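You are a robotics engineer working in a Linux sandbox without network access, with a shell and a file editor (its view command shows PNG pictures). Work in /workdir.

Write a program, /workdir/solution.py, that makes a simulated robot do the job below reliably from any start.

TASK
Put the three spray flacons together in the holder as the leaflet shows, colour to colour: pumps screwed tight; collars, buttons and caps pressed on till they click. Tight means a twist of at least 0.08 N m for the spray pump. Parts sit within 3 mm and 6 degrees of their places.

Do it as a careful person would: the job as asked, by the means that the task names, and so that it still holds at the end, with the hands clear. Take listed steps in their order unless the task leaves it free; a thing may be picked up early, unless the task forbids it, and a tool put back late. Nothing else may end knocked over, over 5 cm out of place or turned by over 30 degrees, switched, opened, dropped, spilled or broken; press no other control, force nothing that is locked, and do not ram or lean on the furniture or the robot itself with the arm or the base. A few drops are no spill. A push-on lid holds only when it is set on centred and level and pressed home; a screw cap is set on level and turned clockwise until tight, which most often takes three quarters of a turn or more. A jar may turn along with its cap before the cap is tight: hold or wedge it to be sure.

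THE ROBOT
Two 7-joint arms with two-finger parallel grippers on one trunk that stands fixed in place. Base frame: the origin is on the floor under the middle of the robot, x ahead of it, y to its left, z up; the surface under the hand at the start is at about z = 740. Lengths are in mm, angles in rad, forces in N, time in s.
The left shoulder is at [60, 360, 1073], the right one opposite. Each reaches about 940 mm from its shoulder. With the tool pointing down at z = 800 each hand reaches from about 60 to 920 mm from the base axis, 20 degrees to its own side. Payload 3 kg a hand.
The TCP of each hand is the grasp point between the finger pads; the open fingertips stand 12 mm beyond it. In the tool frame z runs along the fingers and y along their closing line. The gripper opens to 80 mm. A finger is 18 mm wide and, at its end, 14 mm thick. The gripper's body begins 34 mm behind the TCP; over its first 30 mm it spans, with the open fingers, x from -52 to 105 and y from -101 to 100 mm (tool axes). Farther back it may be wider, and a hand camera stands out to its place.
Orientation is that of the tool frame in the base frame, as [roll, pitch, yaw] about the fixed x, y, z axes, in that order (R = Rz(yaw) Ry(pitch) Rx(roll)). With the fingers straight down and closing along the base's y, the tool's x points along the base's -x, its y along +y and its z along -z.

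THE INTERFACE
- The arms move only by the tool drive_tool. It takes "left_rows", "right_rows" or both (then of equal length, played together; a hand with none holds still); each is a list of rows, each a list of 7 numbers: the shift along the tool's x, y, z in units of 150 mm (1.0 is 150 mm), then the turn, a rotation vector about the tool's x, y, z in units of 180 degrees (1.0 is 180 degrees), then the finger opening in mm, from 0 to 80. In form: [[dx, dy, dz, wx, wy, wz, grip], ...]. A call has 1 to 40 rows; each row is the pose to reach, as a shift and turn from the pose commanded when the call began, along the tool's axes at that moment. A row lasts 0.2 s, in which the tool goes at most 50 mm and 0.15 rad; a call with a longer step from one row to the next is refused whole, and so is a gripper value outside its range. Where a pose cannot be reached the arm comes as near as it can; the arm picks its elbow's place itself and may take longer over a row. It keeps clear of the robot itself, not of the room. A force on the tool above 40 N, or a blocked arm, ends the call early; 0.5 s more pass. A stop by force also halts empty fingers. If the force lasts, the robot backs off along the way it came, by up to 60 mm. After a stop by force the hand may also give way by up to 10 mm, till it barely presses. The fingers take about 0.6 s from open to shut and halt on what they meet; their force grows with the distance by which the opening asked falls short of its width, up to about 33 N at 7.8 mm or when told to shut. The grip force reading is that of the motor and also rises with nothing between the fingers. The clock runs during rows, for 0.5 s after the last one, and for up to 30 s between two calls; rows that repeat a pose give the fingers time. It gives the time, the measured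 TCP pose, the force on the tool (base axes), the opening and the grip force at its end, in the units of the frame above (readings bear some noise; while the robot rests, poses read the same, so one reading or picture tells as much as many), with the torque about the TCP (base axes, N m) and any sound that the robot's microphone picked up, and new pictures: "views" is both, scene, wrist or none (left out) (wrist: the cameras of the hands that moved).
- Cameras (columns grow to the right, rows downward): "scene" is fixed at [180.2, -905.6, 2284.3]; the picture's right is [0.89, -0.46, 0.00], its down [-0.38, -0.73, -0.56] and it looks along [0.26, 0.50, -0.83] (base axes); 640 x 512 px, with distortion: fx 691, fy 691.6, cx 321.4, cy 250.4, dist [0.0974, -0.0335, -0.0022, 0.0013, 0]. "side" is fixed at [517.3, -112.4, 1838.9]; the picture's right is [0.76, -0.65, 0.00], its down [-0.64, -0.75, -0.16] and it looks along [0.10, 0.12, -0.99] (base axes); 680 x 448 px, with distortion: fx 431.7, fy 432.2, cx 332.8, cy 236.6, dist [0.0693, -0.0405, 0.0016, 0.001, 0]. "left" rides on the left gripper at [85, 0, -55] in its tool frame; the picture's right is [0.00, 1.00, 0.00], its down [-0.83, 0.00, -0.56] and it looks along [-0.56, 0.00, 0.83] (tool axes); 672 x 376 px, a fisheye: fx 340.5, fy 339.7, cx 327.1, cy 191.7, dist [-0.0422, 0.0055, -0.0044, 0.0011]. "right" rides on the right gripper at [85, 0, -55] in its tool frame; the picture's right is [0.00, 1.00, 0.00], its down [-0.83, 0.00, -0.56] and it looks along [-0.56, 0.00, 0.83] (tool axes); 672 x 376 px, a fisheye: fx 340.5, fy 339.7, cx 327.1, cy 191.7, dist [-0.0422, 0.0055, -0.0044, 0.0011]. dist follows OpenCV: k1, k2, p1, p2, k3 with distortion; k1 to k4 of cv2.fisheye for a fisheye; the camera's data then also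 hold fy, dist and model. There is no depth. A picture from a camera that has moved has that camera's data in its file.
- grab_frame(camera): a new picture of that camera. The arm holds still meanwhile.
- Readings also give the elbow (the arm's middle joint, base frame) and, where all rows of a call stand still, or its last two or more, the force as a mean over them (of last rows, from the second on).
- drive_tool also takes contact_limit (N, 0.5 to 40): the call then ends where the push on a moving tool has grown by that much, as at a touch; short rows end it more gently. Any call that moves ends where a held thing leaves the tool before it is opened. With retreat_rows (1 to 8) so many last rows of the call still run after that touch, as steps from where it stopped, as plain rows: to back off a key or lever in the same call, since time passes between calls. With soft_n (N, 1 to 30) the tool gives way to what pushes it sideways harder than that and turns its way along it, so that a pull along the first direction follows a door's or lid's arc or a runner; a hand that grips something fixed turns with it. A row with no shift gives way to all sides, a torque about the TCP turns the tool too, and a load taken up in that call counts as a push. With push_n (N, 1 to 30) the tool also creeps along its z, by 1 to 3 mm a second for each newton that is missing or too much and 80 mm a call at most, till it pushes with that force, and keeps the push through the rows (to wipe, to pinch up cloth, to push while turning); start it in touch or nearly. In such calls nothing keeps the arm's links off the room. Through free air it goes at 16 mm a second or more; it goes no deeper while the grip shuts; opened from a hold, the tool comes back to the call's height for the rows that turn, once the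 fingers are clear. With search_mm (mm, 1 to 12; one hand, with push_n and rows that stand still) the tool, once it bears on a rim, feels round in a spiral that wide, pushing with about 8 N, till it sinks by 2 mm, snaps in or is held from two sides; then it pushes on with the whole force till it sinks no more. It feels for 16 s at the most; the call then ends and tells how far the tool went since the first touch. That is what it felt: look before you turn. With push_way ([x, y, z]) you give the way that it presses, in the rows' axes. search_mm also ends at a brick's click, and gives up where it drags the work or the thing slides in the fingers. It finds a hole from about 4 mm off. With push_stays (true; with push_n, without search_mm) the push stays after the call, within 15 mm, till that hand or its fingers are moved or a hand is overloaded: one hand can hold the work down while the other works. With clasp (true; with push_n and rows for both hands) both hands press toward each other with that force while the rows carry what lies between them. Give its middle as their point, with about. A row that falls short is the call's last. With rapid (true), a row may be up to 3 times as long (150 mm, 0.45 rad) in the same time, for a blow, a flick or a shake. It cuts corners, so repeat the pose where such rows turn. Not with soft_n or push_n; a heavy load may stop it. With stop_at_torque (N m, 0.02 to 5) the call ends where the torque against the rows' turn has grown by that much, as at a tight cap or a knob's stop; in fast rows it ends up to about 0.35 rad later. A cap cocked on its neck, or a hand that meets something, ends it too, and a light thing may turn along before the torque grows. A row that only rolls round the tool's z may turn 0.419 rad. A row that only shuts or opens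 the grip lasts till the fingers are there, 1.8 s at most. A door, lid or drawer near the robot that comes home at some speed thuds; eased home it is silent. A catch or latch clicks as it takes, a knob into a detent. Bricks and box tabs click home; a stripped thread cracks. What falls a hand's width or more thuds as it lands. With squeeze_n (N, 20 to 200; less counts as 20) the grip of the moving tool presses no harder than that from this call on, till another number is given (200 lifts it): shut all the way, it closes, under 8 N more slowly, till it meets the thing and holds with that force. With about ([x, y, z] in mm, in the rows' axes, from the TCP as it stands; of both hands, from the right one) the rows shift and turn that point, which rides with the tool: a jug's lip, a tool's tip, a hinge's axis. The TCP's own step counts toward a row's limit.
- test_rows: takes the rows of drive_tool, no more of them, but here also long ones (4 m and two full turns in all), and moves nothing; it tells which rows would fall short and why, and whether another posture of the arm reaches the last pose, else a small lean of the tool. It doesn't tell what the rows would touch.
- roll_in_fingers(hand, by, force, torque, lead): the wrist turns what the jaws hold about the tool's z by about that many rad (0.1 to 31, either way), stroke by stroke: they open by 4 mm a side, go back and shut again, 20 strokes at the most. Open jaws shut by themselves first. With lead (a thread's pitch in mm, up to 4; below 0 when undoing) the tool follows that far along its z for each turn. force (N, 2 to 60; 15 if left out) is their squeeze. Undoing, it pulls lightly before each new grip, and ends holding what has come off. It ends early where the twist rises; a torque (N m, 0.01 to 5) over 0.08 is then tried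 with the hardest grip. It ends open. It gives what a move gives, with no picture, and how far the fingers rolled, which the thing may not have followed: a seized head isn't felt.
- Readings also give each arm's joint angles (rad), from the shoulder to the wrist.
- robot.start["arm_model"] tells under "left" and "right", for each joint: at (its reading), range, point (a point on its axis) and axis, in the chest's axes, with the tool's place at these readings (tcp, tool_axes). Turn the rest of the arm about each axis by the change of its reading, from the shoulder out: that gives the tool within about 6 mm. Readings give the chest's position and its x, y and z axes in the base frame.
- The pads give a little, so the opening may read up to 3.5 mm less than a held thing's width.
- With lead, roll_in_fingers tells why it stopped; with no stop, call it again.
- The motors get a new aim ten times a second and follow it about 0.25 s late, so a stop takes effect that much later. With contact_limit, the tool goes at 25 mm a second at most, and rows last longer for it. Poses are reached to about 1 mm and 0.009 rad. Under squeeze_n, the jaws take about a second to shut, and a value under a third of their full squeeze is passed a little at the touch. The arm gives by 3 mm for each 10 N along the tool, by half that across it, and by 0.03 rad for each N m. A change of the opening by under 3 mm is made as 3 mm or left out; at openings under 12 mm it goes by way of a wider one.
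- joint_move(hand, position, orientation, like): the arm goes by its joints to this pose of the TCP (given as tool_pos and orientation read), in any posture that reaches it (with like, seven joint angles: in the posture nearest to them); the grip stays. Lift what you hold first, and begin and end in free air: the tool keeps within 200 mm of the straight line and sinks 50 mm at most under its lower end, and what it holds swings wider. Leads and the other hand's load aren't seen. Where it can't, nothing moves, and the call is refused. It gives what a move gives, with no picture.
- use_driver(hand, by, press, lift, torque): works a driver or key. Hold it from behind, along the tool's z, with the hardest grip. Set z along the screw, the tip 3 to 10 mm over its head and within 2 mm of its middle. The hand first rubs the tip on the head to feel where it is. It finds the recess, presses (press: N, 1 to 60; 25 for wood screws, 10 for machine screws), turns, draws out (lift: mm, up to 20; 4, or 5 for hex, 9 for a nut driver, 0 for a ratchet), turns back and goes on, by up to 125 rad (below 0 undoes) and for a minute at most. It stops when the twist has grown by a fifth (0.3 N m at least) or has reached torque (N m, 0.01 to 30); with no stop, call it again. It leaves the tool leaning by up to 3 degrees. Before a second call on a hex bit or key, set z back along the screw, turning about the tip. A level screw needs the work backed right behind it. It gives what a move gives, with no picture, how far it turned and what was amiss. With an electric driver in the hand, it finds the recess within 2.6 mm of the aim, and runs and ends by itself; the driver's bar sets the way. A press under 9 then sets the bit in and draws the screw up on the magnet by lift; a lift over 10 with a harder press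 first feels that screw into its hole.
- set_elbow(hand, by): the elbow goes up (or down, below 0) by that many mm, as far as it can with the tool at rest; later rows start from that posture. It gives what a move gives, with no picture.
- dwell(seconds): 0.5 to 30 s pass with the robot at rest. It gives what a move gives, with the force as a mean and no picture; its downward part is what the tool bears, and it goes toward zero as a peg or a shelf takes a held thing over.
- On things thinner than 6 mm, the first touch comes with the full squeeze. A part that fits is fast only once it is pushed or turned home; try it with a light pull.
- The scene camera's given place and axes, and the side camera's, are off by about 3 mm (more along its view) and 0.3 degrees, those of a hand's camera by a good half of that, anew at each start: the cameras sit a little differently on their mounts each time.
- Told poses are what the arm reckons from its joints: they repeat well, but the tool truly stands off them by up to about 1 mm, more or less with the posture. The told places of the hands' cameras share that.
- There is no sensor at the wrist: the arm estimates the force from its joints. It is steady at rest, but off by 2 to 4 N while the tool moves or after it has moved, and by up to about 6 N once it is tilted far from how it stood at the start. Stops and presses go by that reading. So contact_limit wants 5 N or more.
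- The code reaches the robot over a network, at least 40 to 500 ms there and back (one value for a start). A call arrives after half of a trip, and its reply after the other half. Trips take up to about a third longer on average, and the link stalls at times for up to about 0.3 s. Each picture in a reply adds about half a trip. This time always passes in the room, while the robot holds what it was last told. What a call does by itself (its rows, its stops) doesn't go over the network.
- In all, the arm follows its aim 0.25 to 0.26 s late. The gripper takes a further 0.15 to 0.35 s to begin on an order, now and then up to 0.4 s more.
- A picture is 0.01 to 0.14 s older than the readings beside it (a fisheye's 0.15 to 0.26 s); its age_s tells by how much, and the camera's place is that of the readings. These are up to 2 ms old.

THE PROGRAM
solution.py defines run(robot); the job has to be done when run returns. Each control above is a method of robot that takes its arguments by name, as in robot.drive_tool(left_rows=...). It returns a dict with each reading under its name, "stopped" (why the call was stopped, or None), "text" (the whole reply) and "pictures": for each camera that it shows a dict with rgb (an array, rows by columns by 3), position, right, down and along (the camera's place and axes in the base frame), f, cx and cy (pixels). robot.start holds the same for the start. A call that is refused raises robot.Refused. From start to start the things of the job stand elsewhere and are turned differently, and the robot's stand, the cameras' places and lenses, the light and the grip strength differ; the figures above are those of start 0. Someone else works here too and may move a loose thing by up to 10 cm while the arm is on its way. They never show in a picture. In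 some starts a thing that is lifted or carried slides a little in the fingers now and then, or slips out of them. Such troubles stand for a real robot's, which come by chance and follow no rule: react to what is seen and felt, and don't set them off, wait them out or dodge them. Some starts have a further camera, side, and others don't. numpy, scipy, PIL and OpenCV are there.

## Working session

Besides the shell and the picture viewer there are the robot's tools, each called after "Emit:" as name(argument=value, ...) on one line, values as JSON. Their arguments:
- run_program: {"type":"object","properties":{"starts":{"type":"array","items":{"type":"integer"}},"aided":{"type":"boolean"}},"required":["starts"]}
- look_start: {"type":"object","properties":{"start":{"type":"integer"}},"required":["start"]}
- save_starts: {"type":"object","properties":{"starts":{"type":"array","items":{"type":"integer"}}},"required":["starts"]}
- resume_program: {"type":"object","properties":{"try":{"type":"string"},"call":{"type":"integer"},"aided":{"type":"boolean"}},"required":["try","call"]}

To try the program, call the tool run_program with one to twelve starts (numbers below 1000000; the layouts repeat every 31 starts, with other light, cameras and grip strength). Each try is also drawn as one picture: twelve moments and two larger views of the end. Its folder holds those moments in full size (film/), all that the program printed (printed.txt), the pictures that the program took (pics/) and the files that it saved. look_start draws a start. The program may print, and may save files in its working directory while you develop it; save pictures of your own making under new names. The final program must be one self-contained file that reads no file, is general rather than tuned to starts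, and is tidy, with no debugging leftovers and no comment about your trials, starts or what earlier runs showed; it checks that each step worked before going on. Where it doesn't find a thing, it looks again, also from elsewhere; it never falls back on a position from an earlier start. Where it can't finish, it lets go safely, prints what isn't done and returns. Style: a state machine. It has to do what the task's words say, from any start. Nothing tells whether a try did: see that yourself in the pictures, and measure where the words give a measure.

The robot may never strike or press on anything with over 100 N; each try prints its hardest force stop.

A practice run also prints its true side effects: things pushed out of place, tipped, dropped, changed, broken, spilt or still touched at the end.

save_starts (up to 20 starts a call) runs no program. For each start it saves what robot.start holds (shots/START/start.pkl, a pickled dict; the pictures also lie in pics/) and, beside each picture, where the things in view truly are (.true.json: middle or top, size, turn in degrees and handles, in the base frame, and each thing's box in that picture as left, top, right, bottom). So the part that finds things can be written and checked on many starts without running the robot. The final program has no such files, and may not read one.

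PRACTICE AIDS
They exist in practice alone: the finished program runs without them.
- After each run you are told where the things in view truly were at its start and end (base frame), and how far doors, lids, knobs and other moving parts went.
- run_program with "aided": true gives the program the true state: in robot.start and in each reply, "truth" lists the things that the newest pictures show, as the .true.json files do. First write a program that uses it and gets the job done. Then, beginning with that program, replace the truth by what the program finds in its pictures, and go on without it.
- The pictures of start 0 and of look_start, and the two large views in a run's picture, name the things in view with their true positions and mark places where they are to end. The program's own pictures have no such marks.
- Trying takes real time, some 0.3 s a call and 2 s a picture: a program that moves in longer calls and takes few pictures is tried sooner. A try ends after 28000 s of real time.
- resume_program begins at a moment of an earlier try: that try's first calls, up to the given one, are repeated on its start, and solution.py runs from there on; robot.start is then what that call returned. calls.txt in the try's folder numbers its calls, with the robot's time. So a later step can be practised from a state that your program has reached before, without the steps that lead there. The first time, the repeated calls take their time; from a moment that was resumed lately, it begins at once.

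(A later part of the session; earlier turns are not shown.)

```bash
cd /workdir && cat src/50_survey.py src/55_world.py
```

```text
# ---------------------------------------------------------------- finding things

CELL = 2.5
MAP_X, MAP_Y = np.arange(380, 1120, CELL), np.arange(-760, 760, CELL)


class Overhead:
    """Maps of the table from above, each the mean over several views of one colour at one height."""

    def __init__(self, views):
        self.views, self.pixels = views, {}

    def map(self, colour, height, hidden=(), blank=None):
        if height not in self.pixels:
            points = grid(MAP_X, MAP_Y, [height]).reshape(len(MAP_X), len(MAP_Y), 3)
            self.pixels[height] = [(np.float32(pixels), view.frames(pixels))
                                   for view in self.views for pixels in [view.pixels(points)]]
        total, count = 0, 0
        for view, (pixels, framed) in zip(self.views, self.pixels[height]):
            seen = framed * sample(view.unhidden(hidden), pixels)
            total, count = total + seen * sample(view.field(colour), pixels), count + seen
        mean = total / (count + 1e-6)
        return np.float32(np.where(count > 1.5, mean, np.median(mean[count > 1.5]) if blank is None else blank))


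def footprints(things, shape, corner, cell, margin=0.0):
    """A map of how high the things reach over the table, each widened by the margin."""
    heights = np.zeros(shape, np.float32)
    blocks = [thing.placed(solid.corners) for thing, solid in solids_of(things)]
    for block in sorted(blocks, key=lambda block: block[:, 2].max()):
        hull = cv2.convexHull(np.int32((block[:, :2] - corner)[:, ::-1] / cell * 16))
        top = float(block[:, 2].max() - TABLE)
        cv2.fillConvexPoly(heights, hull, top, shift=4)
        if margin:
            cv2.polylines(heights, [hull], True, top, int(round(2 * margin / cell)), shift=4)
    return heights


def covered(things, margin=0.0):
    return footprints(things, (len(MAP_X), len(MAP_Y)), (MAP_X[0], MAP_Y[0]), CELL, margin) > 0


def peaks(image, count, apart):
    """The highest points of a map, some way apart, as (x, y, value)."""
    image, found = image.copy(), []
    for _ in range(count):
        i, j = np.unravel_index(image.argmax(), image.shape)
        found.append((MAP_X[i], MAP_Y[j], image[i, j]))
        cv2.circle(image, (int(j), int(i)), int(apart / CELL), float(image.min()), -1)
    return found


def best_matches(layers, yaws, count=1):
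    """The best places for a pattern, as (x, y, yaw, value).

    A layer is a map and some solids: the map should be high under them and low round them.
    """
    totals = np.zeros((len(yaws), len(MAP_X), len(MAP_Y)), np.float32)
    for total, yaw in zip(totals, yaws):
        for image, solids in layers:
            pattern = standing('', '', solids, 0, 0, yaw)
            half = int(np.abs(pattern.corners()[:, :2]).max() / CELL) + 8
            inside, near = (footprints([pattern], (2 * half + 1,) * 2, -half * CELL, CELL, margin) > 0 for margin in (0, 15))
            near &= ~inside
            total += cv2.filter2D(image, -1, inside / inside.sum() - near / near.sum()) / len(layers)
    return [(x, y, yaws[totals[:, MAP_X == x, MAP_Y == y].argmax()], value) for x, y, value in peaks(totals.max(0), count, 200)]


def nearest(views, point, count=4):
    """The views that show a point best."""
    ranges = [np.linalg.norm(view.origin - point) + 1e3 * ~view.shows(point[None], margin=12)[0] for view in views]
    return [views[k] for k in np.argsort(ranges)[:count]]


def find_furniture(overhead):
    """What stays put (the leaflet, the trays and, last, the rack), and a map of where parts may lie."""
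    grey = overhead.map('grey', TABLE + 6, blank=0.5)
    green = cv2.morphologyEx(np.uint8(grey < 0.3), cv2.MORPH_OPEN, np.ones((5, 5), np.uint8))
    patches = cv2.findContours(green, cv2.RETR_EXTERNAL, cv2.CHAIN_APPROX_SIMPLE)[0]
    if not patches:
        raise Trouble('the table is not to be seen')
    largest = max(map(cv2.contourArea, patches))
    rim = cv2.convexHull(np.vstack([patch for patch in patches if cv2.contourArea(patch) >= largest / 3]))
    table = cv2.fillConvexPoly(np.zeros_like(green), rim, 1) > 0

    front = cv2.filter2D(grey * table, -1, np.r_[-np.ones(8), 0, np.ones(8)][:, None] / 8)
    (x, y, yaw, value), = best_matches([(np.maximum(front, 0), [box(10, 424, 0, 1)])], np.arange(-40, 41, 2) * DEG)
    if value < 0.3:
        raise Trouble('the leaflet is not to be seen')
    leaflet = standing('leaflet', '', LEAFLET, x, y, yaw)
    table = (cv2.erode(np.uint8(table), np.ones((3, 3), np.uint8)) > 0) & ~covered([leaflet])

    trays = []
    for x, y, yaw, value in best_matches([(grey * table, TRAY)], np.arange(-90, 90, 5) * DEG, 2):
        if value > 0.4:
            tray = standing('tray', 'grey', [box(280, 260, 0, 9, paint='own')], x, y, yaw)
            trays.append(replace(fitted(tray, overhead.views, [5, 5, 0, 0, 0, 0.05]), solids=TRAY))
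    heads = blobs(overhead.map('white', TABLE + 75), 20) * covered(trays)
    holes = [box(10, 10, 0, 1, at=(x, 0)) for x in RACK_HOLES]
    (x, y, yaw, value), = best_matches([(heads, holes)], np.arange(0, 180, 2) * DEG)
    if value < 0.15:
        raise Trouble('the rack of pumps is not to be seen')
    return [leaflet, *trays, standing('rack', '', RACK, x, y, yaw)], table


def blobs(image, size):
    return cv2.GaussianBlur(image, (0, 0), size / 4 / CELL) - cv2.GaussianBlur(image, (0, 0), size / CELL)
# ---------------------------------------------------------------- what is known of the table

MAP_HEIGHTS = {'flacon': (66, 30), 'pump': (14,), 'collar': (13,), 'button': (10,), 'cap': (20,)}
PLAINLY, BARELY = 0.5, 0.36         # scores from which a thing counts as seen
UPRIGHT = 0.12                      # the evidence that it takes to believe that a part stands on its head


class World:
    """The furniture, the holder with what is mounted in it, and the loose parts."""

    def __init__(self):
        self.furniture, self.table, self.holder = [], None, None
        self.mounted = {pocket: [] for pocket in COLOURS}
        self.loose = []

    def pocket(self, pocket):
        """The point on the table under its middle."""
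        return self.holder.placed(np.r_[POCKETS[pocket], 0])

    def stack(self, pocket):
        """What is mounted in one pocket, as one thing with its origin on the table."""
        solids = [replace(solid, middle=solid.middle + (KINDS[name].seat - TABLE) * UP,
                          paint=solid.paint and colour_of(name, pocket))
                  for name in self.mounted[pocket] for solid in KINDS[name].solids if solid.middle[2] >= 0]
        return Thing('stack', pocket, solids, self.pocket(pocket), self.holder.axes)

    def next_part(self, pocket, base=None):
        """The part that a pocket takes next, in its place there."""
        name, base = list(KINDS)[len(self.mounted[pocket])], base or self.stack(pocket)
        return part(name, colour_of(name, pocket), base.centre + (KINDS[name].seat - TABLE) * UP, base.axes)

    def fixed(self):
        return [*self.furniture, self.holder, *map(self.stack, COLOURS)] if self.holder else self.furniture

    def things(self, without=None):
        return [*self.fixed(), *(thing for thing in self.loose if thing is not without)]

    def support(self, x, y):
        """The height of whatever a loose part would rest on there."""
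        return TABLE + float(footprints([*self.furniture, self.holder], (1, 1), (x, y), 1.0)[0, 0])

    def settled(self, thing):
        """A loose part, put at the very height at which it has to rest if it was seen close to that."""
        rested = resting(thing.name, thing.colour, *thing.centre[:2], thing.axes, self.support(*thing.centre[:2]))
        return replace(thing, centre=rested.centre) if abs(rested.centre[2] - thing.centre[2]) < 5 else thing

    def missing(self):
        """The parts, as (name, colour), that are neither mounted nor known to lie anywhere."""
        due = [(name, colour_of(name, pocket)) for name in KINDS for pocket in COLOURS if name not in self.mounted[pocket]]
        for thing in self.loose:
            due.remove((thing.name, thing.colour))
        return due

    def swap(self, old, new=None):
        self.loose = [thing for thing in self.loose if thing is not old] + [new] * bool(new)

    def fit_holder(self, holder, views, play=5.0):
        """The holder, placed by its own outline and by the flacons in it."""
        flacons = [replace(solid, middle=solid.middle + np.r_[POCKETS[pocket], 0])
                   for pocket in COLOURS if self.mounted[pocket] for solid in self.stack(pocket).solids[:1]]
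        whole = fitted(replace(holder, solids=HOLDER + flacons), views, [play, play, 1, 0, 0, play / 100], self.loose)
        return replace(whole, solids=HOLDER)

    def find_holder(self, overhead):
        layers = [(overhead.map(pocket, TABLE + 68), [box(46, 30, 0, 1, at=POCKETS[pocket])]) if self.mounted[pocket]
                  else (overhead.map(pocket, TABLE + 26), [PATCHES[pocket]]) for pocket in COLOURS]
        matches = best_matches([(image * self.table, solids) for image, solids in layers], np.arange(0, 360, 5) * DEG, 2)
        guesses = [standing('holder', '', HOLDER, x, y, yaw) for x, y, yaw, _ in matches] + [self.holder] * bool(self.holder)
        guesses = [self.fit_holder(guess, nearest(overhead.views, guess.centre)) for guess in guesses]
        best = max(guesses, key=lambda guess: guess.score)
        if best.score < BARELY:
            raise Trouble('the holder is not to be seen')
        self.holder = best

    def fit_part(self, guess, views, known=None, play=4.0, reaches=(6, 3, 2)):
        """The part fitted to the views, and turned end for end if they say so."""
        others = self.things(known)
        thing = fitted(guess, views, [play, play, play, 0.06, 0.06, 0.25], others, reaches)
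        before = known.certainty * np.round(known.axis @ thing.axis) if known else 0.0
        evidence = (before or UPRIGHT * np.round(thing.axis[2])) + mouth_evidence(thing, views, others)
        return replace(thing, axes=thing.axes * [1, -1, -1] if evidence < 0 else thing.axes, certainty=abs(evidence))

    def find_part(self, name, colour, x, y, views, known=None):
        """The part, in whichever attitude best explains what the views show near a place."""
        support = self.support(x, y)
        views, others = nearest(views, np.array([x, y, support + 10])), self.things(known)
        guesses = []
        for turns in attitudes(name):
            rough = [fitted(resting(name, colour, x, y, axes, support), views[:3], [5, 5, 2, 0, 0, 0.25], others, (7, 3))
                     for axes in turns]
            guesses.append(max(rough, key=lambda guess: guess.score))
        return max((self.fit_part(guess, views, known, 2.0) for guess in guesses), key=lambda thing: thing.score)

    def find_again(self, known, views):
        """A known part, measured anew; None if it is no longer there."""
        best = self.fit_part(known, views, known, reaches=(10, 6, 3, 2, 2))
        if best.score < 0.6 or known.name == 'button':
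            other = self.find_part(known.name, known.colour, *known.centre[:2], views, known)
            best = max(best, other, key=lambda thing: thing.score)
        return squared(best) if best.score > BARELY else None

    def likely_places(self, name, colour):
        """Such a part in the rack or on a stack, where the maps would not show it."""
        places = [self.next_part(pocket) for pocket in COLOURS if len(self.mounted[pocket]) < len(KINDS)]
        places = [replace(place, centre=place.centre + KINDS[name].perch * UP) for place in places
                  if (place.name, place.colour) == (name, colour)]
        rack = self.furniture[-1]
        holes = [rack.placed(np.array([x, 0, RACK[0].size[2]])) for x in RACK_HOLES if name == 'pump']
        return places + [resting(name, colour, x, y, np.eye(3), z) for x, y, z in holes]

    def candidates(self, name, colour, overhead):
        for place in self.likely_places(name, colour):
            yield self.fit_part(place, nearest(overhead.views, place.centre), play=3.0)
        alike = [thing for thing in self.things() if thing.colour == colour or thing.name == 'holder']
        size = min(KINDS[name].solids[0].size[:2])
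        for height in MAP_HEIGHTS[name]:
            for x, y, _ in peaks(blobs(overhead.map(colour, TABLE + height, alike), size) * self.table, 5, max(size, 15)):
                yield self.find_part(name, colour, x, y, overhead.views)

    def find_missing(self, overhead):
        for sought in dict.fromkeys(self.missing()):
            def take(thing):
                apart = all(np.linalg.norm(thing.centre - other.centre) > 10 for other in self.loose)
                if apart and sought in self.missing():
                    self.loose.append(squared(thing))

            doubtful = []
            for thing in self.candidates(*sought, overhead):
                if thing.score > PLAINLY:
                    take(thing)
                elif thing.score > BARELY:
                    doubtful.append(thing)
                if sought not in self.missing():
                    break
            for thing in sorted(doubtful, key=lambda thing: -thing.score):
                take(thing)

    def update(self, views):
        """Bring everything up to date from views of the whole table."""
        overhead = Overhead(views)
        if not self.furniture:
            self.furniture, self.table = find_furniture(overhead)
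        self.find_holder(overhead)
        again = [self.fit_part(thing, nearest(views, thing.centre), thing, 2.0) for thing in self.loose]
        self.loose = [squared(thing) for thing in again if thing.score > PLAINLY]
        self.find_missing(overhead)
```

```bash
cd /workdir && cat src/60_planning.py
```

```text
# ---------------------------------------------------------------- planning

JAW_PLAY = 9.0                      # how much wider than a part the jaws open round it
MAX_TILT = 64 * DEG
REGRIP = 4.0                        # what a further carry costs
DROP = 2.5                          # how far over the table the fingers may have to let a part go
LOW_TILTS = -42 * DEG, 26 * DEG     # the tilts between which the hand clears the table with a small part on it
CLOSE, NEAR, WIDE = 1.5, 6.0, 16.0  # the margins by which things are widened in the relief


def skin(solids, spacing):
    """Points on those faces of the hand's boxes that can look down."""
    points = []
    for solid in solids:
        xs, ys, zs = (np.linspace(-half, half, int(np.ceil(2 * half / spacing)) + 1) for half in solid.half)
        points.append(np.vstack([grid(xs, ys, zs[-1:]), grid(xs[[0, -1]], ys, zs[:-1])]) + solid.middle)
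    return np.vstack(points)


BODY_POINTS = np.vstack([skin([replace(solid, size=(*solid.size[:2], 36), middle=solid.middle + (solid.half[2] - 18) * UP)
                               for solid in HAND_BODY[:3]], 12), skin(HAND_BODY[3:], 42)])
WRIST_POINTS = np.vstack([ring(70, -30, 10), ring(40, -65, 6), -75 * UP])
FINGERTIPS = grid((-9, 9), [0], [12])


def finger_points(opening):
    solids = fingers(opening)
    return np.vstack([skin(solids[:2], 5), skin(solids[2:], 11)])


class Relief:
    """How high the things stand over the table, for asking how near a hand comes to them from above."""
    CORNER, SHAPE = np.array([200, -1000]), np.array([1100, 2000])

    def __init__(self, things):
        self.maps = {margin: TABLE + footprints(things, self.SHAPE, self.CORNER, 1.0, margin) for margin in (CLOSE, NEAR, WIDE)}
        self.top = max(thing.corners()[:, 2].max() for thing in things if thing.solids and thing.name != 'leaflet')

    def heights(self, margin, x, y):
        rows, columns = (np.clip(np.int32(value + 0.5 - corner), 0, size - 1)
                         for value, corner, size in zip((x, y), self.CORNER, self.SHAPE))
        return self.maps[margin][rows, columns]

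    def gaps(self, poses, points, *margins):
        """For each margin and pose, the least height of these points of the hand over what is under them."""
        gaps, points = [np.zeros((len(margins), 0))], np.float32(points.T)
        for start in range(0, len(poses), 300):
            some = poses[start:start + 300]
            x, y, z = np.moveaxis(np.float32(tool_axes(some)) @ points + np.float32(some[:, :3, None]), 1, 0)
            gaps.append([(z - self.heights(margin, x, y)).min(1) for margin in margins])
        return np.hstack(gaps)

    def wrist_gaps(self, arm, poses):
        x, y, z = (arm.posture(poses)[0][:, None] + WRIST_POINTS).T
        return (z - self.heights(WIDE, x, y)).min(0)

    def crowding(self, arm, poses, opening, slack=0.0):
        """0 where the hand has plenty of room at work, more where it has little, infinite where it has none."""
        costs = np.full(len(poses), np.inf)
        close, near = self.gaps(poses, finger_points(opening), CLOSE, NEAR)
        fits = close > 0.6 - slack
        body, wide = self.gaps(poses[fits], BODY_POINTS, NEAR, WIDE)
        cost = 0.6 * np.clip(1 - near[fits] / 2, 0, 1) + 0.5 * np.clip(1 - wide / 12, 0, 2)
        costs[fits] = np.where((body > 3 - slack) & (self.wrist_gaps(arm, poses[fits]) > 5), cost, np.inf)
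        return costs

    def headroom(self, arm, poses, load):
        """How far the hand and its load are over everything round them."""
        points = np.vstack([finger_points(arm.width), BODY_POINTS, load])
        return np.minimum(self.gaps(poses, points, WIDE)[0], self.wrist_gaps(arm, poses))

    def raised(self, arm, pose, load, room=6.0):
        """The pose, lifted as far as is needed to have that headroom."""
        return shifted(pose, max(room - self.headroom(arm, pose[None], load)[0], 0) * UP)

    def route(self, arm, goal, load):
        """Poses that lead up, across and down to the goal. A long way goes over the height of every part."""
        start, goal = arm.pose, arm.unwound(goal)
        far = np.linalg.norm(goal[:2] - start[:2]) > 100
        lowest = np.vstack([FINGERTIPS, grid((-54, 104), [0], [-38]), load])
        across = between(start, goal)
        share = np.linspace(0, 1, len(across))
        inward = -np.sin(np.pi * share)[:, None] ** 2 * heading(bearing(across[:, :3] - arm.shoulder))
        for rise, bow, haste in product(range(0, 240, 8), (0, 70), (1, 3, 9)):
            level = shifted(across, bow * inward)
            level[:, 2], level[:, 4] = max(start[2], goal[2]) + rise, start[4] * (1 - share) ** haste + goal[4] * share ** haste
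            level = arm.drawn_in(densely(level))
            if not np.isfinite(arm.strain(level[1:], leeway=0.16)).all():
                continue
            if far and (level[:, 2:3] + tool_axes(level)[:, 2] @ lowest.T).min() < self.top + 10:
                continue
            if self.headroom(arm, level, load).min() > 5:
                return np.vstack([level, goal])
        raise Trouble(f'the {arm.name} hand finds no free way')


@dataclass
class Grips:
    """Ways to hold a part: the tool's axes and place in the part's frame, the part's width, and how poor the hold is."""
    axes: np.ndarray
    places: np.ndarray
    widths: np.ndarray
    costs: np.ndarray

    def __getitem__(self, which):
        return Grips(self.axes[which], self.places[which], self.widths[which], self.costs[which])


def grip_costs(kind, axes, places):
    """A hold is good if much of the part's side lies on the pads, and infinite if next to none does."""
    half = kind.solids[0].half[2]
    side = (np.linspace(-half, half, 41)[:, None] * UP - places[:, None]) @ axes
    overlap = 2 * half * np.mean((np.abs(side[..., 0]) < 8.5) & (side[..., 2] > -6.5) & (side[..., 2] < 11.5), axis=1)
    rear = ((np.vstack([solid.corners for solid in kind.solids]) - places[:, None]) @ axes)[..., 2].min(1)
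    costs = (np.maximum(min(1.5 * half, 15) - overlap, 0) / 3) ** 2 + (np.linalg.norm(places[:, :2], axis=1) / 6) ** 2
    return np.where((overlap > 4) & (rear > -27), costs, np.inf)


@cache
def grips_for(name):
    """Grips across the part at every tilt; and, for one that lies in a tight spot, along it or askew."""
    kind = KINDS[name]
    solid, (radius, _, half) = kind.solids[0], kind.solids[0].half
    if solid.round:
        skews = {'pump': (), 'cap': (90,)}.get(name, (-60, -30, 30, 60, 90))
        twists = [(turn([skew * DEG, 0, 0]), 1.0 if skew == 90 else 4.0, (-108, -90, -72, 72, 90, 108)) for skew in skews]
    else:
        twists = [(turn(90 * DEG * UP), 1.0, range(-180, 180, 6))]
    sets = []
    for twist, extra, tilts in [(np.eye(3), 0.0, range(-180, 180, 6)), *twists]:
        for axes in tool_axes(np.array(tilts)[:, None] * DEG * np.eye(5)[4]):
            clear = max(np.max(FINGERTIPS @ axes[0] * np.sign(axes[0, 2])) + 0.7 - radius, 0) * -np.sign(axes[0, 2])
            places = grid(np.r_[-9:10:3, clear] if solid.round else [0], [0], np.arange(-half, half + 4, half / 5))
            costs = grip_costs(kind, axes, places)
            count = np.sum(costs < 6)
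            sets.append((np.tile(twist @ axes, (count, 1, 1)), places[costs < 6] @ twist.T,
                         np.full(count, np.ptp(solid.corners @ twist[:, 1])), costs[costs < 6] + extra))
    return Grips(*map(np.concatenate, zip(*sets)))


def stances(arm, relief, thing, grips, slack=0.0, lean=0.0):
    """For each grip and each like turn of the part about its axis: the hand's pose, and how awkward that is.

    With slack the hand may go nearer to its limits. With lean the part may be that far off its attitude, and fall into it.
    """
    count = 24 if thing.solids[0].round else 2
    frames = thing.axes @ turn(np.arange(count)[:, None] * 2 * np.pi / count * UP)
    level, down = (grips.axes[:, :, k] @ frames[:, 2].T for k in (1, 2))
    grip, spin = np.nonzero((np.abs(level) < 0.12) & (down < -np.cos(MAX_TILT + slack / 10)))
    axes, arms = frames[spin] @ grips.axes[grip], grips.places[grip, None] @ grips.axes[grip]
    found = tool_pose(np.zeros((len(axes), 3)), axes)
    excess = np.clip(found[:, 4:] - np.clip(found[:, 4:], *LOW_TILTS), -lean, lean)
    found[:, 4:] -= excess
    found[:, :3] = thing.centre + dot(tool_axes(found), arms) + np.abs(excess) * thing.solids[0].half.max() * UP
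    poses, costs = np.zeros((*level.shape, 5)), np.full(level.shape, np.inf)
    poses[grip, spin] = found
    costs[grip, spin] = arm.strain(found, slack / 10) + (found[:, 4] / (50 * DEG)) ** 2 + np.abs(excess[:, 0]) / (8 * DEG)
    for width in np.unique(grips.widths):
        some = np.isfinite(costs) & (grips.widths == width)[:, None]
        costs[some] += relief.crowding(arm, poses[some], width + JAW_PLAY, 1.5 * slack)
    return poses, costs


def best_stances(arms, relief, thing, grips, bias=None, **options):
    """For each arm and grip, the least awkward pose and its cost."""
    poses, costs = map(np.array, zip(*(stances(arm, relief, thing, grips, **options) for arm in arms)))
    costs = costs + bias(poses) if bias else costs
    best = costs.argmin(-1)[..., None]
    return np.take_along_axis(poses, best[..., None], 2)[:, :, 0], np.take_along_axis(costs, best, 2)[..., 0]


def benches(world, thing):
    """The part as it could be put down on free spots that both arms reach, to be taken up in a better way."""
    heights = footprints(world.things(thing), world.table.shape, (MAP_X[0], MAP_Y[0]), CELL)
    flat = world.table & (heights < 7) & (cv2.morphologyEx(heights, cv2.MORPH_GRADIENT, np.ones((3, 3))) == 0)
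    room, from_tall = (cv2.distanceTransform(np.uint8(mask), cv2.DIST_L2, 5) * CELL for mask in (flat, heights < 22))
    reach = np.hypot(MAP_X[:, None] - 60, np.abs(MAP_Y) + 360)
    merit = np.minimum(room, 50) * 3 + np.minimum(from_tall, 130) / 2 - np.maximum(reach - 700, 0) / 2
    needed = 62 if thing.name == 'pump' else 36 if thing.name == 'flacon' else 27
    spots = [(x, y) for x, y, value in peaks(np.float32(np.where(room > needed, merit, -1e3)), 3, 110) if value > -1e3]
    ways = attitudes(thing.name)[thing.name == 'pump':1 if thing.axis[2] > 0.9 else None]
    return [resting(thing.name, thing.colour, x, y, axes, world.support(x, y))
            for x, y in spots for turns in ways for axes in turns]


def shortlist(name, grips, costs):
    """The grips worth trying at a bench: of each tilt, the best for each two places between which the part may go."""
    tips = grips.places[:, None] + FINGERTIPS @ grips.axes.transpose(0, 2, 1)
    for turns, drop in product(attitudes(name), (0, DROP)):
        ups = turns[0, 2] * np.array([[1, 1, 1], [-1, -1, 1]])
        floor = (KINDS[name].solids[0].corners @ ups[0]).min() - drop
        fits = ((tips @ ups.T).min(1) > floor + 0.65) & (grips.axes[..., 2] @ ups.T < -np.cos(MAX_TILT))
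        costs = [*costs, np.where(fits.any(1), 0, np.inf)]
    chosen = []
    for total in (grips.costs + a + b for a, b in combinations(costs, 2)):
        order = np.argsort(total)[:np.isfinite(total).sum()]
        chosen.extend(order[np.unique(grips.axes[order], axis=0, return_index=True)[1]])
    return np.unique(np.int32(chosen))


@dataclass
class Move:
    """One carry: which arm takes the part how, and where it puts it."""
    arm: Arm
    thing: Thing
    pick: np.ndarray
    width: float
    goal: Thing
    place: np.ndarray
    seat: Thing                     # where the part is to end; None if it is only in the way
    cost: float


def plan_move(arms, world, thing, seat, like=None):
    """The first carry on the easiest way of a part to its seat, close to a former plan if one is given; or None."""
    def bias(poses):
        change = (wrap(poses[..., 3] - like.pick[3]) / (60 * DEG)) ** 2 + ((poses[..., 4] - like.pick[4]) / (30 * DEG)) ** 2
        return np.where([[[arm is like.arm]] for arm in arms], np.minimum(change, 1.5), 1.5)

    relief, grips, settled = Relief(world.things(thing)), grips_for(thing.name), world.settled(thing)
    picks, pick_costs = best_stances(arms, relief, settled, grips, like and bias)
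    if not np.isfinite(pick_costs.min()):
        return None
    goals = [seat] if seat else []
    ends = [best_stances(arms, relief, goal, grips) for goal in goals]
    totals = np.array([costs for _, costs in ends]).reshape(-1, *pick_costs.shape) + grips.costs
    if (pick_costs + totals).min(initial=np.inf) > REGRIP + 1.5:
        few = shortlist(thing.name, grips, [*pick_costs, *totals.reshape(-1, len(grips.costs))])
        grips, picks, pick_costs = grips[few], picks[:, few], pick_costs[:, few]
        spots = [spot for spot in benches(world, thing) if seat or np.linalg.norm(spot.centre - thing.centre) > 100]
        lean = 18 * DEG if KINDS[thing.name].mouth else 0.0
        ends = [(poses[:, few], costs[:, few]) for poses, costs in ends]
        ends += [best_stances(arms, relief, replace(spot, centre=spot.centre + DROP * UP), grips, lean=lean) for spot in spots]
        totals = arrivals = np.reshape([costs for _, costs in ends], (-1, *pick_costs.shape)) + grips.costs
        if seat and spots:
            departures = np.array([best_stances(arms, relief, spot, grips)[1] for spot in spots])
            onward = np.full(len(spots), np.inf)
            for _ in range(4):
                totals = arrivals + np.r_[0, onward][:, None, None]
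                onward = (departures + totals.min(0)).min((1, 2)) + REGRIP
        goals += spots
    totals = totals + pick_costs
    if not np.isfinite(totals.min(initial=np.inf)):
        return None
    end, arm, grip = np.unravel_index(totals.argmin(), totals.shape)
    sag = np.clip(thing.centre - settled.centre, -1.5, 1.5)     # an arm stands a little off its told height
    return Move(arms[arm], replace(thing, centre=settled.centre + sag), shifted(picks[arm, grip], sag),
                grips.widths[grip], goals[end], ends[end][0][arm, grip], seat, totals.min())


def blockers(arms, world, thing):
    """The loose parts that are in the way of the grip by which a part would otherwise be taken."""
    grips = grips_for(thing.name)
    poses, costs = best_stances(arms, Relief(world.fixed()), world.settled(thing), grips)
    arm, grip = np.unravel_index((costs + grips.costs).argmin(), costs.shape)
    return [other for other in world.loose if other is not thing and np.isfinite(costs.min()) and not np.isfinite(
        Relief([other]).crowding(arms[arm], poses[arm, grip][None], grips.widths[grip] + JAW_PLAY)[0])]


def plan_stroke(arms, relief, pump):
    """The arm and the poses of the longest easy clockwise stroke on a seated pump."""
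    grips = grips_for('pump')
    grips = grips[(grips.places[:, 0] == 0) & (grips.costs < 3)]
    strokes = []
    for arm in arms:
        poses, costs = stances(arm, relief, pump, grips)
        costs = costs + 0.5 * (np.abs(poses[..., 4]) > DEG)     # an upright hand may turn faster
        for steps in (12, 9, 6, 4, 3):
            worst = np.max([np.roll(costs, step, axis=1) for step in range(steps + 1)], axis=0) + grips.costs[:, None]
            grip, spin = np.unravel_index(worst.argmin(), worst.shape)
            strokes.append((worst.min() + 12 / steps, arm, poses[grip, spin], steps * 15 * DEG))
    cost, arm, start, angle = min(strokes, key=lambda stroke: stroke[0])
    if not np.isfinite(cost):
        raise Trouble('no hand can turn the pump')
    return arm, start, angle


def plan_push(arms, world, thing, at_hand):
    """An arm and a pose in which its fingertips rest on top of a part."""
    others = [other for other in world.things() if np.linalg.norm(other.centre[:2] - thing.centre[:2]) > 20]
    tilts = np.arange(-30, 31, 6) * DEG
    top = thing.solids[0].half[2] + 12 * np.cos(tilts) + 9 * np.abs(np.sin(tilts))
    aside = 12 * np.sin(tilts) - 9 * np.sign(tilts) * np.cos(tilts) * (np.abs(tilts) > 0.01)
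    grips = Grips(tool_axes(tilts[:, None] * np.eye(5)[4]), np.c_[-aside, 0 * top, top],
                  np.full(len(tilts), thing.solids[0].size[1] / 2), (tilts / (20 * DEG)) ** 2)
    poses, costs = best_stances(arms, Relief(others), thing, grips)
    costs = costs + grips.costs + [[2.0 * (arm is not at_hand)] for arm in arms]
    arm, grip = np.unravel_index(costs.argmin(), costs.shape)
    if not np.isfinite(costs.min()):
        raise Trouble(f'no hand can reach the top of the {thing}')
    return arms[arm], poses[arm, grip]


def plan_inspection(arms, world, thing, end):
    """An arm and a pose from which its camera looks into that end of a lying part, or else into the other."""
    others = world.things(thing)
    relief, options = Relief(world.things()), []
    ends, aside, rise, distance = np.array(list(product((end, -end), np.arange(-50, 51, 25) * DEG,
                                                        np.arange(30, 61, 10) * DEG, (140, 180, 230)))).T
    poses = np.zeros((len(ends), 5))
    poses[:, 3], poses[:, 4] = bearing(-ends[:, None] * thing.axis) + aside, 56 * DEG - rise
    cameras = thing.centre + distance[:, None] * (np.sin(rise)[:, None] * UP - np.cos(rise)[:, None] * heading(poses[:, 3]))
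    poses[:, :3] = cameras - tool_axes(poses) @ CAMERA
    merit = (np.cos(aside) * np.cos(rise) - 0.25) * (150 / distance) * np.where(ends == end, 1, 0.6)
    merit[Screens(others).cut(thing.centre + 2 * UP, cameras)] = 0
    for arm in arms:
        free = relief.headroom(arm, poses, np.zeros((0, 3))) > 8
        values = np.where(free, merit - 0.08 * arm.strain(poses) - 0.05 * (arm.side * thing.centre[1] < 0), -np.inf)
        options.append((values.max(), arm, poses[values.argmax()]))
    value, arm, pose = max(options, key=lambda option: option[0])
    if not np.isfinite(value):
        raise Trouble(f'no camera can look into the {thing}')
    return arm, pose
```

```bash
cd /workdir && cat src/70_job.py; cat exp/log.py
```

```text
# ---------------------------------------------------------------- the job

SURVEYS = (     # places of the left hand, mirrored for the right, and the tilt in degrees
    ((520, 430, 1030, -5), (720, 430, 1030, -15), (720, 130, 1030, -15), (520, 130, 1030, -5)),
    ((540, 280, 980, 0), (620, 30, 980, -5), (770, 260, 990, -10), (680, 520, 990, -10)))
PUMP_SQUEEZE, FULL_SQUEEZE = 28.0, 200.0
SURE = 0.08                         # the evidence from which a part's open end counts as known
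SPARE_TURNS = 0.7                   # how much further a pump is turned than its height calls for
MAX_TROUBLES = 25


class Job:
    """The state machine: each state is a method that does one step, checks it, and returns the next state."""

    def __init__(self, robot):
        self.robot = robot
        self.arms = [Arm(robot, 'left'), Arm(robot, 'right')]
        self.world = World()
        self.pocket = None          # the pocket, and
        self.thing = None           # the loose part, that the present step is about
        self.move = None
        self.held = None            # the part in the hand, in the tool's frame
        self.tries = Counter()
        self.abandoned = set()

    def run(self):
        state = self.survey
        while state:
            try:
                state = state()
            except (Trouble, self.robot.Refused) as trouble:
                print(f'Trouble: {trouble}.')
                state = self.recover if self.again('anything', MAX_TROUBLES) else self.finish

    def again(self, what, limit):
        """Count a try at something; True while it has not been tried too often."""
        self.tries[what] += 1
        return self.tries[what] <= limit

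    # ------------------------------------------------------------ moving and looking

    def use(self, arm):
        """Work with this arm, the other out of its way."""
        for other in self.arms:
            if other is not arm:
                other.park()
        if abs(arm.joints[2]) > 0.7:
            arm.park()
        self.arm = arm
        return arm

    def carried(self):
        """The held part in the base frame."""
        arm = self.arm
        return replace(self.held, centre=arm.place + arm.axes @ self.held.centre, axes=arm.axes @ self.held.axes)

    def load(self):
        return self.held.corners()[::4] if self.held else np.zeros((0, 3))

    def go(self, goal):
        """Take the hand over everything else to a pose in free air."""
        arm = self.arm
        arrived = arm.follow(Relief(self.world.things()).route(arm, goal, self.load()))
        if not arrived or arm.miss(goal)[0] > 2.5 and not arm.move(goal):
            raise Trouble(f'the {arm.name} hand was stopped ({arm.stopped})')
        if np.any(np.array(arm.miss(goal)) > (3.0, 0.05)):
            raise Trouble(f'the {arm.name} hand did not get where it was sent')

    def hover(self, pose):
        """Go to just above a working pose."""
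        self.go(Relief(self.world.things()).raised(self.arm, pose, self.load()))

    def look(self, pose):
        """Two shots of the place of a working pose, from above and behind it, one from either side."""
        arm, relief, shots = self.arm, Relief(self.world.things()), []
        _, across, along = tool_axes(pose).T
        for side in (-1, 1):
            spot = shifted(pose, 32 * side * across - 35 * along + 30 * UP)
            self.go(arm.drawn_in(relief.raised(arm, arm.drawn_in(spot), self.load(), 12.0)))
            shots.append(arm.shot([self.carried()] if self.held else []))
        return shots

    def measure(self, pose):
        """Look at the present part from near a working pose, and note where it is now."""
        views = [self.arm.eye.view(shot) for shot in self.look(pose)]
        self.note(self.world.find_again(self.thing, views))
        return views

    def note(self, found):
        known, self.thing = self.thing, found
        self.world.swap(known, found)
        if not found:
            raise Trouble(f'the {known} is not where it was')

    def release(self):
        """Let go of the held part and lift the hand clear of it."""
        arm, thing = self.arm, squared(self.carried())
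        arm.grip(arm.width + JAW_PLAY + 1)
        self.thing, self.held = thing, None
        self.world.swap(None, thing)
        self.lift()

    def lift(self):
        self.arm.rise(Relief(self.world.things()).raised(self.arm, self.arm.pose, self.load(), 10.0)[2])

    def check_hold(self):
        """Trouble if the held part has left the jaws."""
        if self.arm.width < min(self.held.solids[0].size) - 4.5:
            lost, self.held = self.held, None
            raise Trouble(f'the {lost} is not between the fingers')

    def offset(self, thing, seat):
        """How far a part stands aside from its seat and above it, and by what angle it leans."""
        shift = thing.centre - seat.centre
        return np.linalg.norm(shift[:2]), shift[2], np.arccos(np.clip(thing.axis[2], -1, 1))

    def perched(self, thing, seat):
        """Whether the part sits squarely on its seat, home or not."""
        aside, above, lean = self.offset(thing, seat)
        return aside < 3.5 and above < KINDS[thing.name].perch + 3.5 and lean < 0.2

    # ------------------------------------------------------------ states

    def survey(self):
        """Look over the whole table, and again from elsewhere if something is not found."""
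        views = []
        for poses in SURVEYS:
            for arm in sorted(self.arms, key=lambda arm: arm.parked):
                self.use(arm).grip(OPEN)
                arm.park()
                shots = []
                for x, y, z, tilt in poses:
                    if not arm.move(np.array([x, arm.side * y, z, 0, tilt * DEG])):
                        raise Trouble(f'the {arm.name} hand was stopped ({arm.stopped})')
                    shots.append(arm.shot())
                arm.eye = arm.eye or Eye(shots)
                views += map(arm.eye.view, shots)
            try:
                self.world.update(views)
                if not self.world.missing():
                    break
            except Trouble:
                if poses is SURVEYS[-1]:
                    raise
        return self.choose

    def choose(self):
        """Pick the next step in the leaflet's order, and the part for it."""
        world = self.world
        todo = [pocket for pocket in COLOURS if len(world.mounted[pocket]) < len(KINDS) and pocket not in self.abandoned]
        if not todo:
            return self.finish
        self.pocket = min(todo, key=lambda pocket: (len(world.mounted[pocket]), self.tries[world.next_part(pocket).name, pocket] // 3,
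                                                    -world.pocket(pocket)[0]))
        seat = world.next_part(self.pocket)
        parts = [thing for thing in world.loose if (thing.name, thing.colour) == (seat.name, seat.colour)]
        if not self.again((seat.name, self.pocket), 14):
            self.abandoned.add(self.pocket)
            return self.choose
        if not parts:
            if not self.again(('search', self.pocket), 2):
                self.abandoned.add(self.pocket)
            raise Trouble(f'no {seat} is to be seen')
        self.thing = min(parts, key=lambda thing: (np.linalg.norm(thing.centre - seat.centre) > 20, thing.axis[2] < 0.9,
                                                   self.tries[thing], -thing.centre[2] // 30, thing.centre[0]))
        if self.perched(self.thing, seat):
            return self.tighten if seat.name == 'pump' else self.check
        if KINDS[seat.name].mouth and abs(self.thing.axis[2]) < 0.7 and self.thing.certainty < SURE:
            return self.inspect
        self.move = plan_move(self.arms, world, self.thing, seat)
        if not self.move:
            self.tries[self.thing] += 1
            self.tries[seat.name, self.pocket] += 2
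            return self.choose
        return self.approach

    def inspect(self):
        """Look into the ends of a lying part until it is clear which one is open."""
        for end in (-1, 1, -1):
            arm, pose = plan_inspection(self.arms, self.world, self.thing, end)
            self.use(arm).grip(OPEN)
            self.go(pose)
            self.note(self.world.find_again(self.thing, [arm.eye.view(arm.shot())]))
            if self.thing.certainty > SURE or abs(self.thing.axis[2]) > 0.7:
                break
        self.thing.certainty = max(self.thing.certainty, SURE)
        return self.choose

    def approach(self):
        """Measure the part from close by, and plan the carry again with that."""
        before = self.move
        self.use(before.arm).grip(OPEN)
        self.measure(before.pick)
        self.move = plan_move(self.arms, self.world, self.thing, self.world.next_part(self.pocket), before)
        if not self.move or self.thing.axis @ before.thing.axis < 0.7:
            return self.choose
        alike = self.move.arm is before.arm and np.abs(wrap(self.move.pick[3:] - before.pick[3:])).max() < 40 * DEG
        return self.pick if alike else self.approach if self.again(('approach', self.pocket), 12) else self.choose

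    def pick(self):
        move, arm, thing = self.move, self.arm, self.move.thing
        arm.grip(move.width + JAW_PLAY)
        self.hover(move.pick)
        arm.feel(move.pick)
        if arm.miss(move.pick)[0] > 3.0:
            raise Trouble(f'the fingers met something on their way to the {thing}')
        arm.grip(0, squeeze_n=PUMP_SQUEEZE if thing.name == 'pump' else FULL_SQUEEZE)
        self.world.swap(self.thing)
        self.held = replace(thing, centre=(thing.centre - arm.place) @ arm.axes * [1, 0, 1], axes=arm.axes.T @ thing.axes)
        self.check_hold()
        if arm.width > move.width + 2:
            raise Trouble(f'the fingers did not close on the {thing} as they should')
        arm.follow([shifted(arm.pose, 8 * UP)], step=8)
        self.lift()
        self.check_hold()
        return self.aim if move.final else self.set_down

    def placing(self, goal):
        """The pose that brings the held part to a goal, close to the planned one."""
        held, arm = self.held, self.arm
        grip = Grips(held.axes.T[None], (-held.centre @ held.axes)[None], np.array([arm.width + 1]), np.zeros(1))
        poses, costs = (values[0] for values in stances(arm, Relief(self.world.things()), goal, grip, slack=1.5))
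        costs = costs + (wrap(poses[:, 3] - self.move.place[3]) / (25 * DEG)) ** 2
        if not np.isfinite(costs.min()):
            raise Trouble(f'the {held} cannot be put in place as it is held')
        return poses[costs.argmin()]

    def set_down(self):
        """Put the part on a free spot, from where it can be taken in a better way."""
        self.hover(self.move.place)
        self.arm.feel(shifted(self.move.place, -(DROP + 1) * UP), step=3)
        self.check_hold()
        self.release()
        return self.choose

    def aim(self):
        """Measure both the held part and its seat, with the hand close to where it will work."""
        world, arm = self.world, self.arm
        shots = self.look(self.move.place)
        self.check_hold()
        views = [arm.eye.view(shot) for shot in shots]
        holder = world.fit_holder(world.holder, views, 3.0)
        if holder.score < BARELY:
            raise Trouble('the holder is not where it was')
        world.holder, base = holder, None
        if world.mounted[self.pocket]:
            base = fitted(world.stack(self.pocket), views, [1, 1, 0.5, 0, 0, 0.02], [holder], (4, 2, 2))
            if base.score < BARELY:
                raise Trouble(f'the {self.pocket} flacon does not look as it should')
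        self.held = measured_in_hand(self.held, [arm.eye.close_view(shot) for shot in shots])
        self.move.goal = world.next_part(self.pocket, base)
        self.move.place = self.placing(self.move.goal)
        return self.mount

    def mount(self):
        """Lower the part on to its seat, and press it home if it clicks on."""
        arm, kind, place = self.arm, KINDS[self.held.name], self.move.place
        clicks, caught = arm.clicks, place[2] + kind.perch + 2.5
        self.hover(place)
        if arm.feel(shifted(place, (kind.entry + 3) * UP)):
            arm.feel(shifted(place, kind.perch * UP), step=2.5)
            arm.push(TOUCH, rows=3)
            self.check_hold()
            if arm.place[2] < place[2] - 3.5:
                raise Trouble(f'the {self.held} finds nothing to sit on')
            if kind.push and arm.place[2] < caught:
                arm.push(kind.push, soft_n=3)
            if arm.clicks == clicks and (kind.push or arm.place[2] > caught):
                arm.push(max(kind.push, 8), search_mm=3)
        self.check_hold()
        if arm.clicks == clicks and arm.place[2] > caught:
            self.lift()
            if self.again(('mount', self.held.name, self.pocket), 2):
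                return self.aim
            self.tries['mount', self.held.name, self.pocket] = 0
            raise Trouble(f'the {self.held} does not go on to its seat')
        self.release()
        return self.mounted() if arm.clicks > clicks else self.tighten if self.thing.name == 'pump' else self.check

    def height_on_seat(self, pose):
        """How far above its seat the present part stands, or None if it does not sit on it squarely."""
        world = self.world
        views = [self.arm.eye.view(shot) for shot in self.look(pose)]
        holder = world.fit_holder(world.holder, views, 3.0)
        if holder.score < BARELY:
            raise Trouble('the holder is not where it was')
        world.holder = holder
        self.note(world.find_again(self.thing, views))
        seat = world.next_part(self.pocket)
        return self.offset(self.thing, seat)[1] if self.perched(self.thing, seat) else None

    def mounted(self):
        self.world.mounted[self.pocket].append(self.thing.name)
        self.world.swap(self.thing)
        print(f'The {self.thing} is home in the {self.pocket} pocket.')
        return self.choose

    def check(self):
        """See whether the part is home."""
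        arm, pose = plan_push(self.arms, self.world, self.thing, self.arm)
        self.use(arm).grip(OPEN)
        height = self.height_on_seat(pose)
        if height is None:
            return self.choose
        return self.mounted() if height < 1.2 else self.push_home

    def push_home(self):
        """Press a part that is not quite home with the fingertips."""
        arm, pose = plan_push(self.arms, self.world, self.thing, self.arm)
        clicks = arm.clicks
        self.use(arm).grip(self.thing.solids[0].size[1] / 2)
        self.hover(pose)
        arm.feel(shifted(pose, -2 * UP), step=2.5)
        arm.push(min(KINDS[self.thing.name].push + 6, 30), soft_n=3)
        self.lift()
        return self.mounted() if arm.clicks > clicks else self.choose

    def tighten(self):
        """Screw the pump down, stroke by stroke, until it stands on its seat and the fingers slip round it."""
        world, seat = self.world, self.world.next_part(self.pocket)
        arm, start, angle = plan_stroke(self.arms, Relief(world.things(self.thing)), seat)
        middle = start - np.eye(5)[3] * angle / 2
        self.use(arm).grip(OPEN)
        before = self.height_on_seat(middle)
        if before is None:
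            return self.choose
        start[:3] = self.thing.centre + (start[2] - seat.centre[2] - before + 0.5) * UP
        width = self.thing.solids[0].size[0]
        arm.grip(width + JAW_PLAY)
        self.hover(start)
        if not arm.feel(start):
            raise Trouble('the fingers met something beside the pump')
        arm.grip(0, squeeze_n=PUMP_SQUEEZE)
        for left in reversed(range(int(np.ceil((max(before, 0) / PITCH + SPARE_TURNS) * 2 * np.pi / angle)))):
            turned = abs(arm.width - width) < 3.5 and arm.spin(-angle, width + JAW_PLAY)
            if not turned or left and not arm.spin(angle, 0):
                arm.grip(width + JAW_PLAY)
                raise Trouble('the pump could not be turned')
        self.lift()
        arm.grip(OPEN)
        after = self.height_on_seat(middle)
        return self.mounted() if after is not None and after < 0.8 else self.choose

    def put_back(self):
        """Set down what the hand still holds where it was taken from, and raise the hand."""
        if self.held:
            try:
                self.check_hold()
                self.lift()
                self.hover(self.move.pick)
                self.arm.feel(self.move.pick)
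            finally:
                if self.held:
                    self.held.certainty = 0.0
                    self.release()
        self.arm.rise(950)

    def recover(self):
        self.put_back()
        return self.survey

    def finish(self):
        """Clear the hands away and tell what is left undone."""
        for step in (self.put_back, self.arm.park, *(arm.park for arm in self.arms)):
            try:
                step()
            except (Trouble, self.robot.Refused) as trouble:
                print(f'Trouble: {trouble}.')
        undone = [f'{name} ({pocket} pocket)' for name in KINDS for pocket in COLOURS if name not in self.world.mounted[pocket]]
        print('Not done: ' + ', '.join(undone) + '.' if undone else 'All three flacons are put together.')


def run(robot):
    Job(robot).run()
# ---------------------------------------------------------------- dev logging
import pickle, time, traceback, sys
np.set_printoptions(precision=1, suppress=True, linewidth=220)
LOG = {'shots': [], 'states': [], 'calls': []}
CLOCK = {'t': 0.0, 'calls': 0, 'truth': None}
RESUME = None
STOP_AT = None
MAX_TROUBLES = 7

def P(*a):
    if 'f' not in CLOCK: CLOCK['f'] = open('log.txt', 'w')
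    _print('[%d %.0f]' % (CLOCK['calls'], CLOCK['t']), *a, flush=True, file=CLOCK['f'])

_print = print
def print(*a):
    P(*a)
    if ' is home in ' not in a[0]: _print(*a)

def fp(p):
    return '(%.1f %.1f %.1f | %.0f %.0f)' % (*p[:3], np.degrees(wrap(p[3])), np.degrees(p[4]))

def ft(t):
    if t is None: return 'None'
    return '%s %s ax%s sc%.2f ce%.2f' % (t, t.centre, np.array2string(t.axis, precision=2), t.score, t.certainty)

def vs_truth(t):
    if t is None or not CLOCK['truth']: return ''
    c = [x for x in CLOCK['truth'] if x['name'].split()[-1] == t.name]
    if not c: return ''
    m = t.placed(np.array([0, 0, {'flacon': 5.5, 'pump': -22.5, 'holder': 13}.get(t.name, 0)]))
    x = min(c, key=lambda x: np.linalg.norm(m - x['centre']))
    return ' ERR%s tilt%s' % (m - x['centre'], x['tilt'])

class Spy:
    def __init__(self, robot):
        self._r = robot; self.start = robot.start; self.Refused = robot.Refused
    def __getattr__(self, name):
        f = getattr(self._r, name)
        def call(**kw):
            CLOCK['calls'] += 1
            try:
                r = f(**kw)
            except self.Refused as e:
                P('REFUSED', name, str(e)[:300]); raise
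            CLOCK['t'] = r.get('time', CLOCK['t'])
            if r.get('truth') is not None and name == 'grab_frame': CLOCK['truth'] = r['truth']
            opts = {k: v for k, v in kw.items() if k not in ('left_rows', 'right_rows', 'camera', 'like', 'position', 'orientation', 'hand', 'push_way')}
            if name == 'drive_tool':
                h = 'left' if 'left_rows' in kw else 'right'
                LOG['calls'].append((CLOCK['calls'], CLOCK.get('state'), h, kw[h + '_rows'][-1], opts, {k[len(h) + 1:]: v for k, v in r.items() if k.startswith(h)}, r.get('stopped')))
                if opts or r.get('stopped') or r.get('heard') or CLOCK.get('state') == 'tighten' and not any(kw[h + '_rows'][-1][:3]):
                    P('   ', h[0], len(kw[h + '_rows']), ' '.join('%s=%s' % (k[:6], v) for k, v in opts.items()), '->', np.array(r[h + '_tool_pos']), 'F', np.array(r[h + '_wrist_force']), 'Mz', r[h + '_moment'][2], 'w', r[h + '_grip_width'],
                      ('STOP ' + str(r['stopped']).split('):')[-1][:70]) if r.get('stopped') else '', ('HEARD ' + str(r['heard'])) if r.get('heard') else '')
            elif r.get('stopped') or r.get('heard'):
                P('   ', name, r.get('stopped'), r.get('heard'))
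            return r
        return call

import types
_m = sys.modules['sol'] = types.ModuleType('sol')
for _k, _v in list(globals().items()):
    if isinstance(_v, type) and _v.__module__ == __name__:
        _v.__module__ = 'sol'; setattr(_m, _k, _v)

def _getstate(self):
    return {k: v for k, v in self.__dict__.items() if k != 'robot'}
Arm.__getstate__ = _getstate

def after(owner, name, tell):
    f = owner[name] if isinstance(owner, dict) else getattr(owner, name)
    def g(*a, **k):
        t0 = time.process_time(); r = f(*a, **k); tell(r, time.process_time() - t0, *a, **k); return r
    g.__name__ = name
    if isinstance(owner, dict): owner[name] = g
    else: setattr(owner, name, g)

def _shot(r, dt, arm, *a, **k):
    LOG['shots'].append(dict(call=CLOCK['calls'], hand=arm.name, truth=CLOCK['truth'], state=CLOCK.get('state'),
                             shot=replace(r, picture={k: v for k, v in r.picture.items() if k != 'rgb'})))
after(Arm, 'shot', _shot)
def _update(r, dt, w, *a, **k):
    P('  update %.0fs' % dt, 'missing', w.missing(), 'holder', w.holder.centre, '%.0f' % np.degrees(bearing(w.holder.axes[:, 0])), '%.2f' % w.holder.score)
    if not CLOCK.get('updated') or w.missing():
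        for t in w.loose: P('     ', ft(t))
    CLOCK['updated'] = True
after(World, 'update', _update)
after(World, 'find_again', lambda r, dt, w, known, *a, **k: P('  seen', ft(r), 'moved', '' if r is None else r.centre - known.centre, vs_truth(r)))
def _holder(r, dt, w, h, *a, **k):
    if CLOCK.get('state') != 'survey': P('  holder', r.centre, '%.1f sc%.2f' % (np.degrees(bearing(r.axes[:, 0])), r.score), 'moved', r.centre - h.centre, vs_truth(r))
after(World, 'fit_holder', _holder)
after(globals(), 'measured_in_hand', lambda r, dt, held, *a, **k: P('  in hand', ft(r), 'shift', r.centre - held.centre, 'turn', np.degrees(Rotation.from_matrix(r.axes @ held.axes.T).as_rotvec())))
after(globals(), 'plan_move', lambda m, dt, *a, **k: P('  plan', 'None' if m is None else '%s %s -> %s w%.0f cost %.1f %s %.1fs' % (m.arm.name, fp(m.pick), fp(m.place), m.width, m.cost, '' if m.final else 'BENCH', dt)))
after(globals(), 'plan_stroke', lambda r, dt, *a, **k: P('  stroke', r[0].name, fp(r[1]), np.degrees(r[2])))
after(Job, 'placing', lambda r, dt, job, goal: P('  placing', fp(r), 'goal', goal.centre, 'base-pocket', (goal.centre - job.world.pocket(job.pocket))[:2]))
after(Job, 'height_on_seat', lambda r, dt, job, *a: P('  HEIGHT', None if r is None else round(r, 2)))

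def _run(self, state=None):
    state = state or self.survey
    while state:
        CLOCK['state'] = state.__name__
        LOG['states'].append((CLOCK['calls'], state.__name__, pickle.dumps({k: v for k, v in self.__dict__.items() if k != 'robot'})))
        if state.__name__ != 'choose': P(state.__name__.upper(), self.pocket, self.thing or '', 'j3 %.1f' % self.arm.joints[2])
        if STOP_AT and STOP_AT(self, state.__name__): return
        try:
            state = state()
        except (Trouble, self.robot.Refused) as trouble:
            print(f'TROUBLE {CLOCK["state"]} {CLOCK["calls"]}: {trouble}.')
            state = self.recover if self.again('anything', MAX_TROUBLES) else self.finish

def run(robot):
    spy = Spy(robot)
    try:
        if RESUME:
            call, name, blob = RESUME
            job = Job.__new__(Job); job.__dict__.update(pickle.loads(blob)); job.robot = spy; CLOCK['calls'] = call
            for arm in job.arms: arm.robot = spy
            _run(job, getattr(job, name))
        else:
            _run(Job(spy))
    except Exception:
        print(traceback.format_exc())
    finally:
        LOG['shots'] = pickle.dumps(LOG['shots'])
        import gzip; pickle.dump(LOG, gzip.open('log.pkl.gz', 'wb', 1))
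        P('cpu %.0f' % time.process_time(), 'module', __name__)
```

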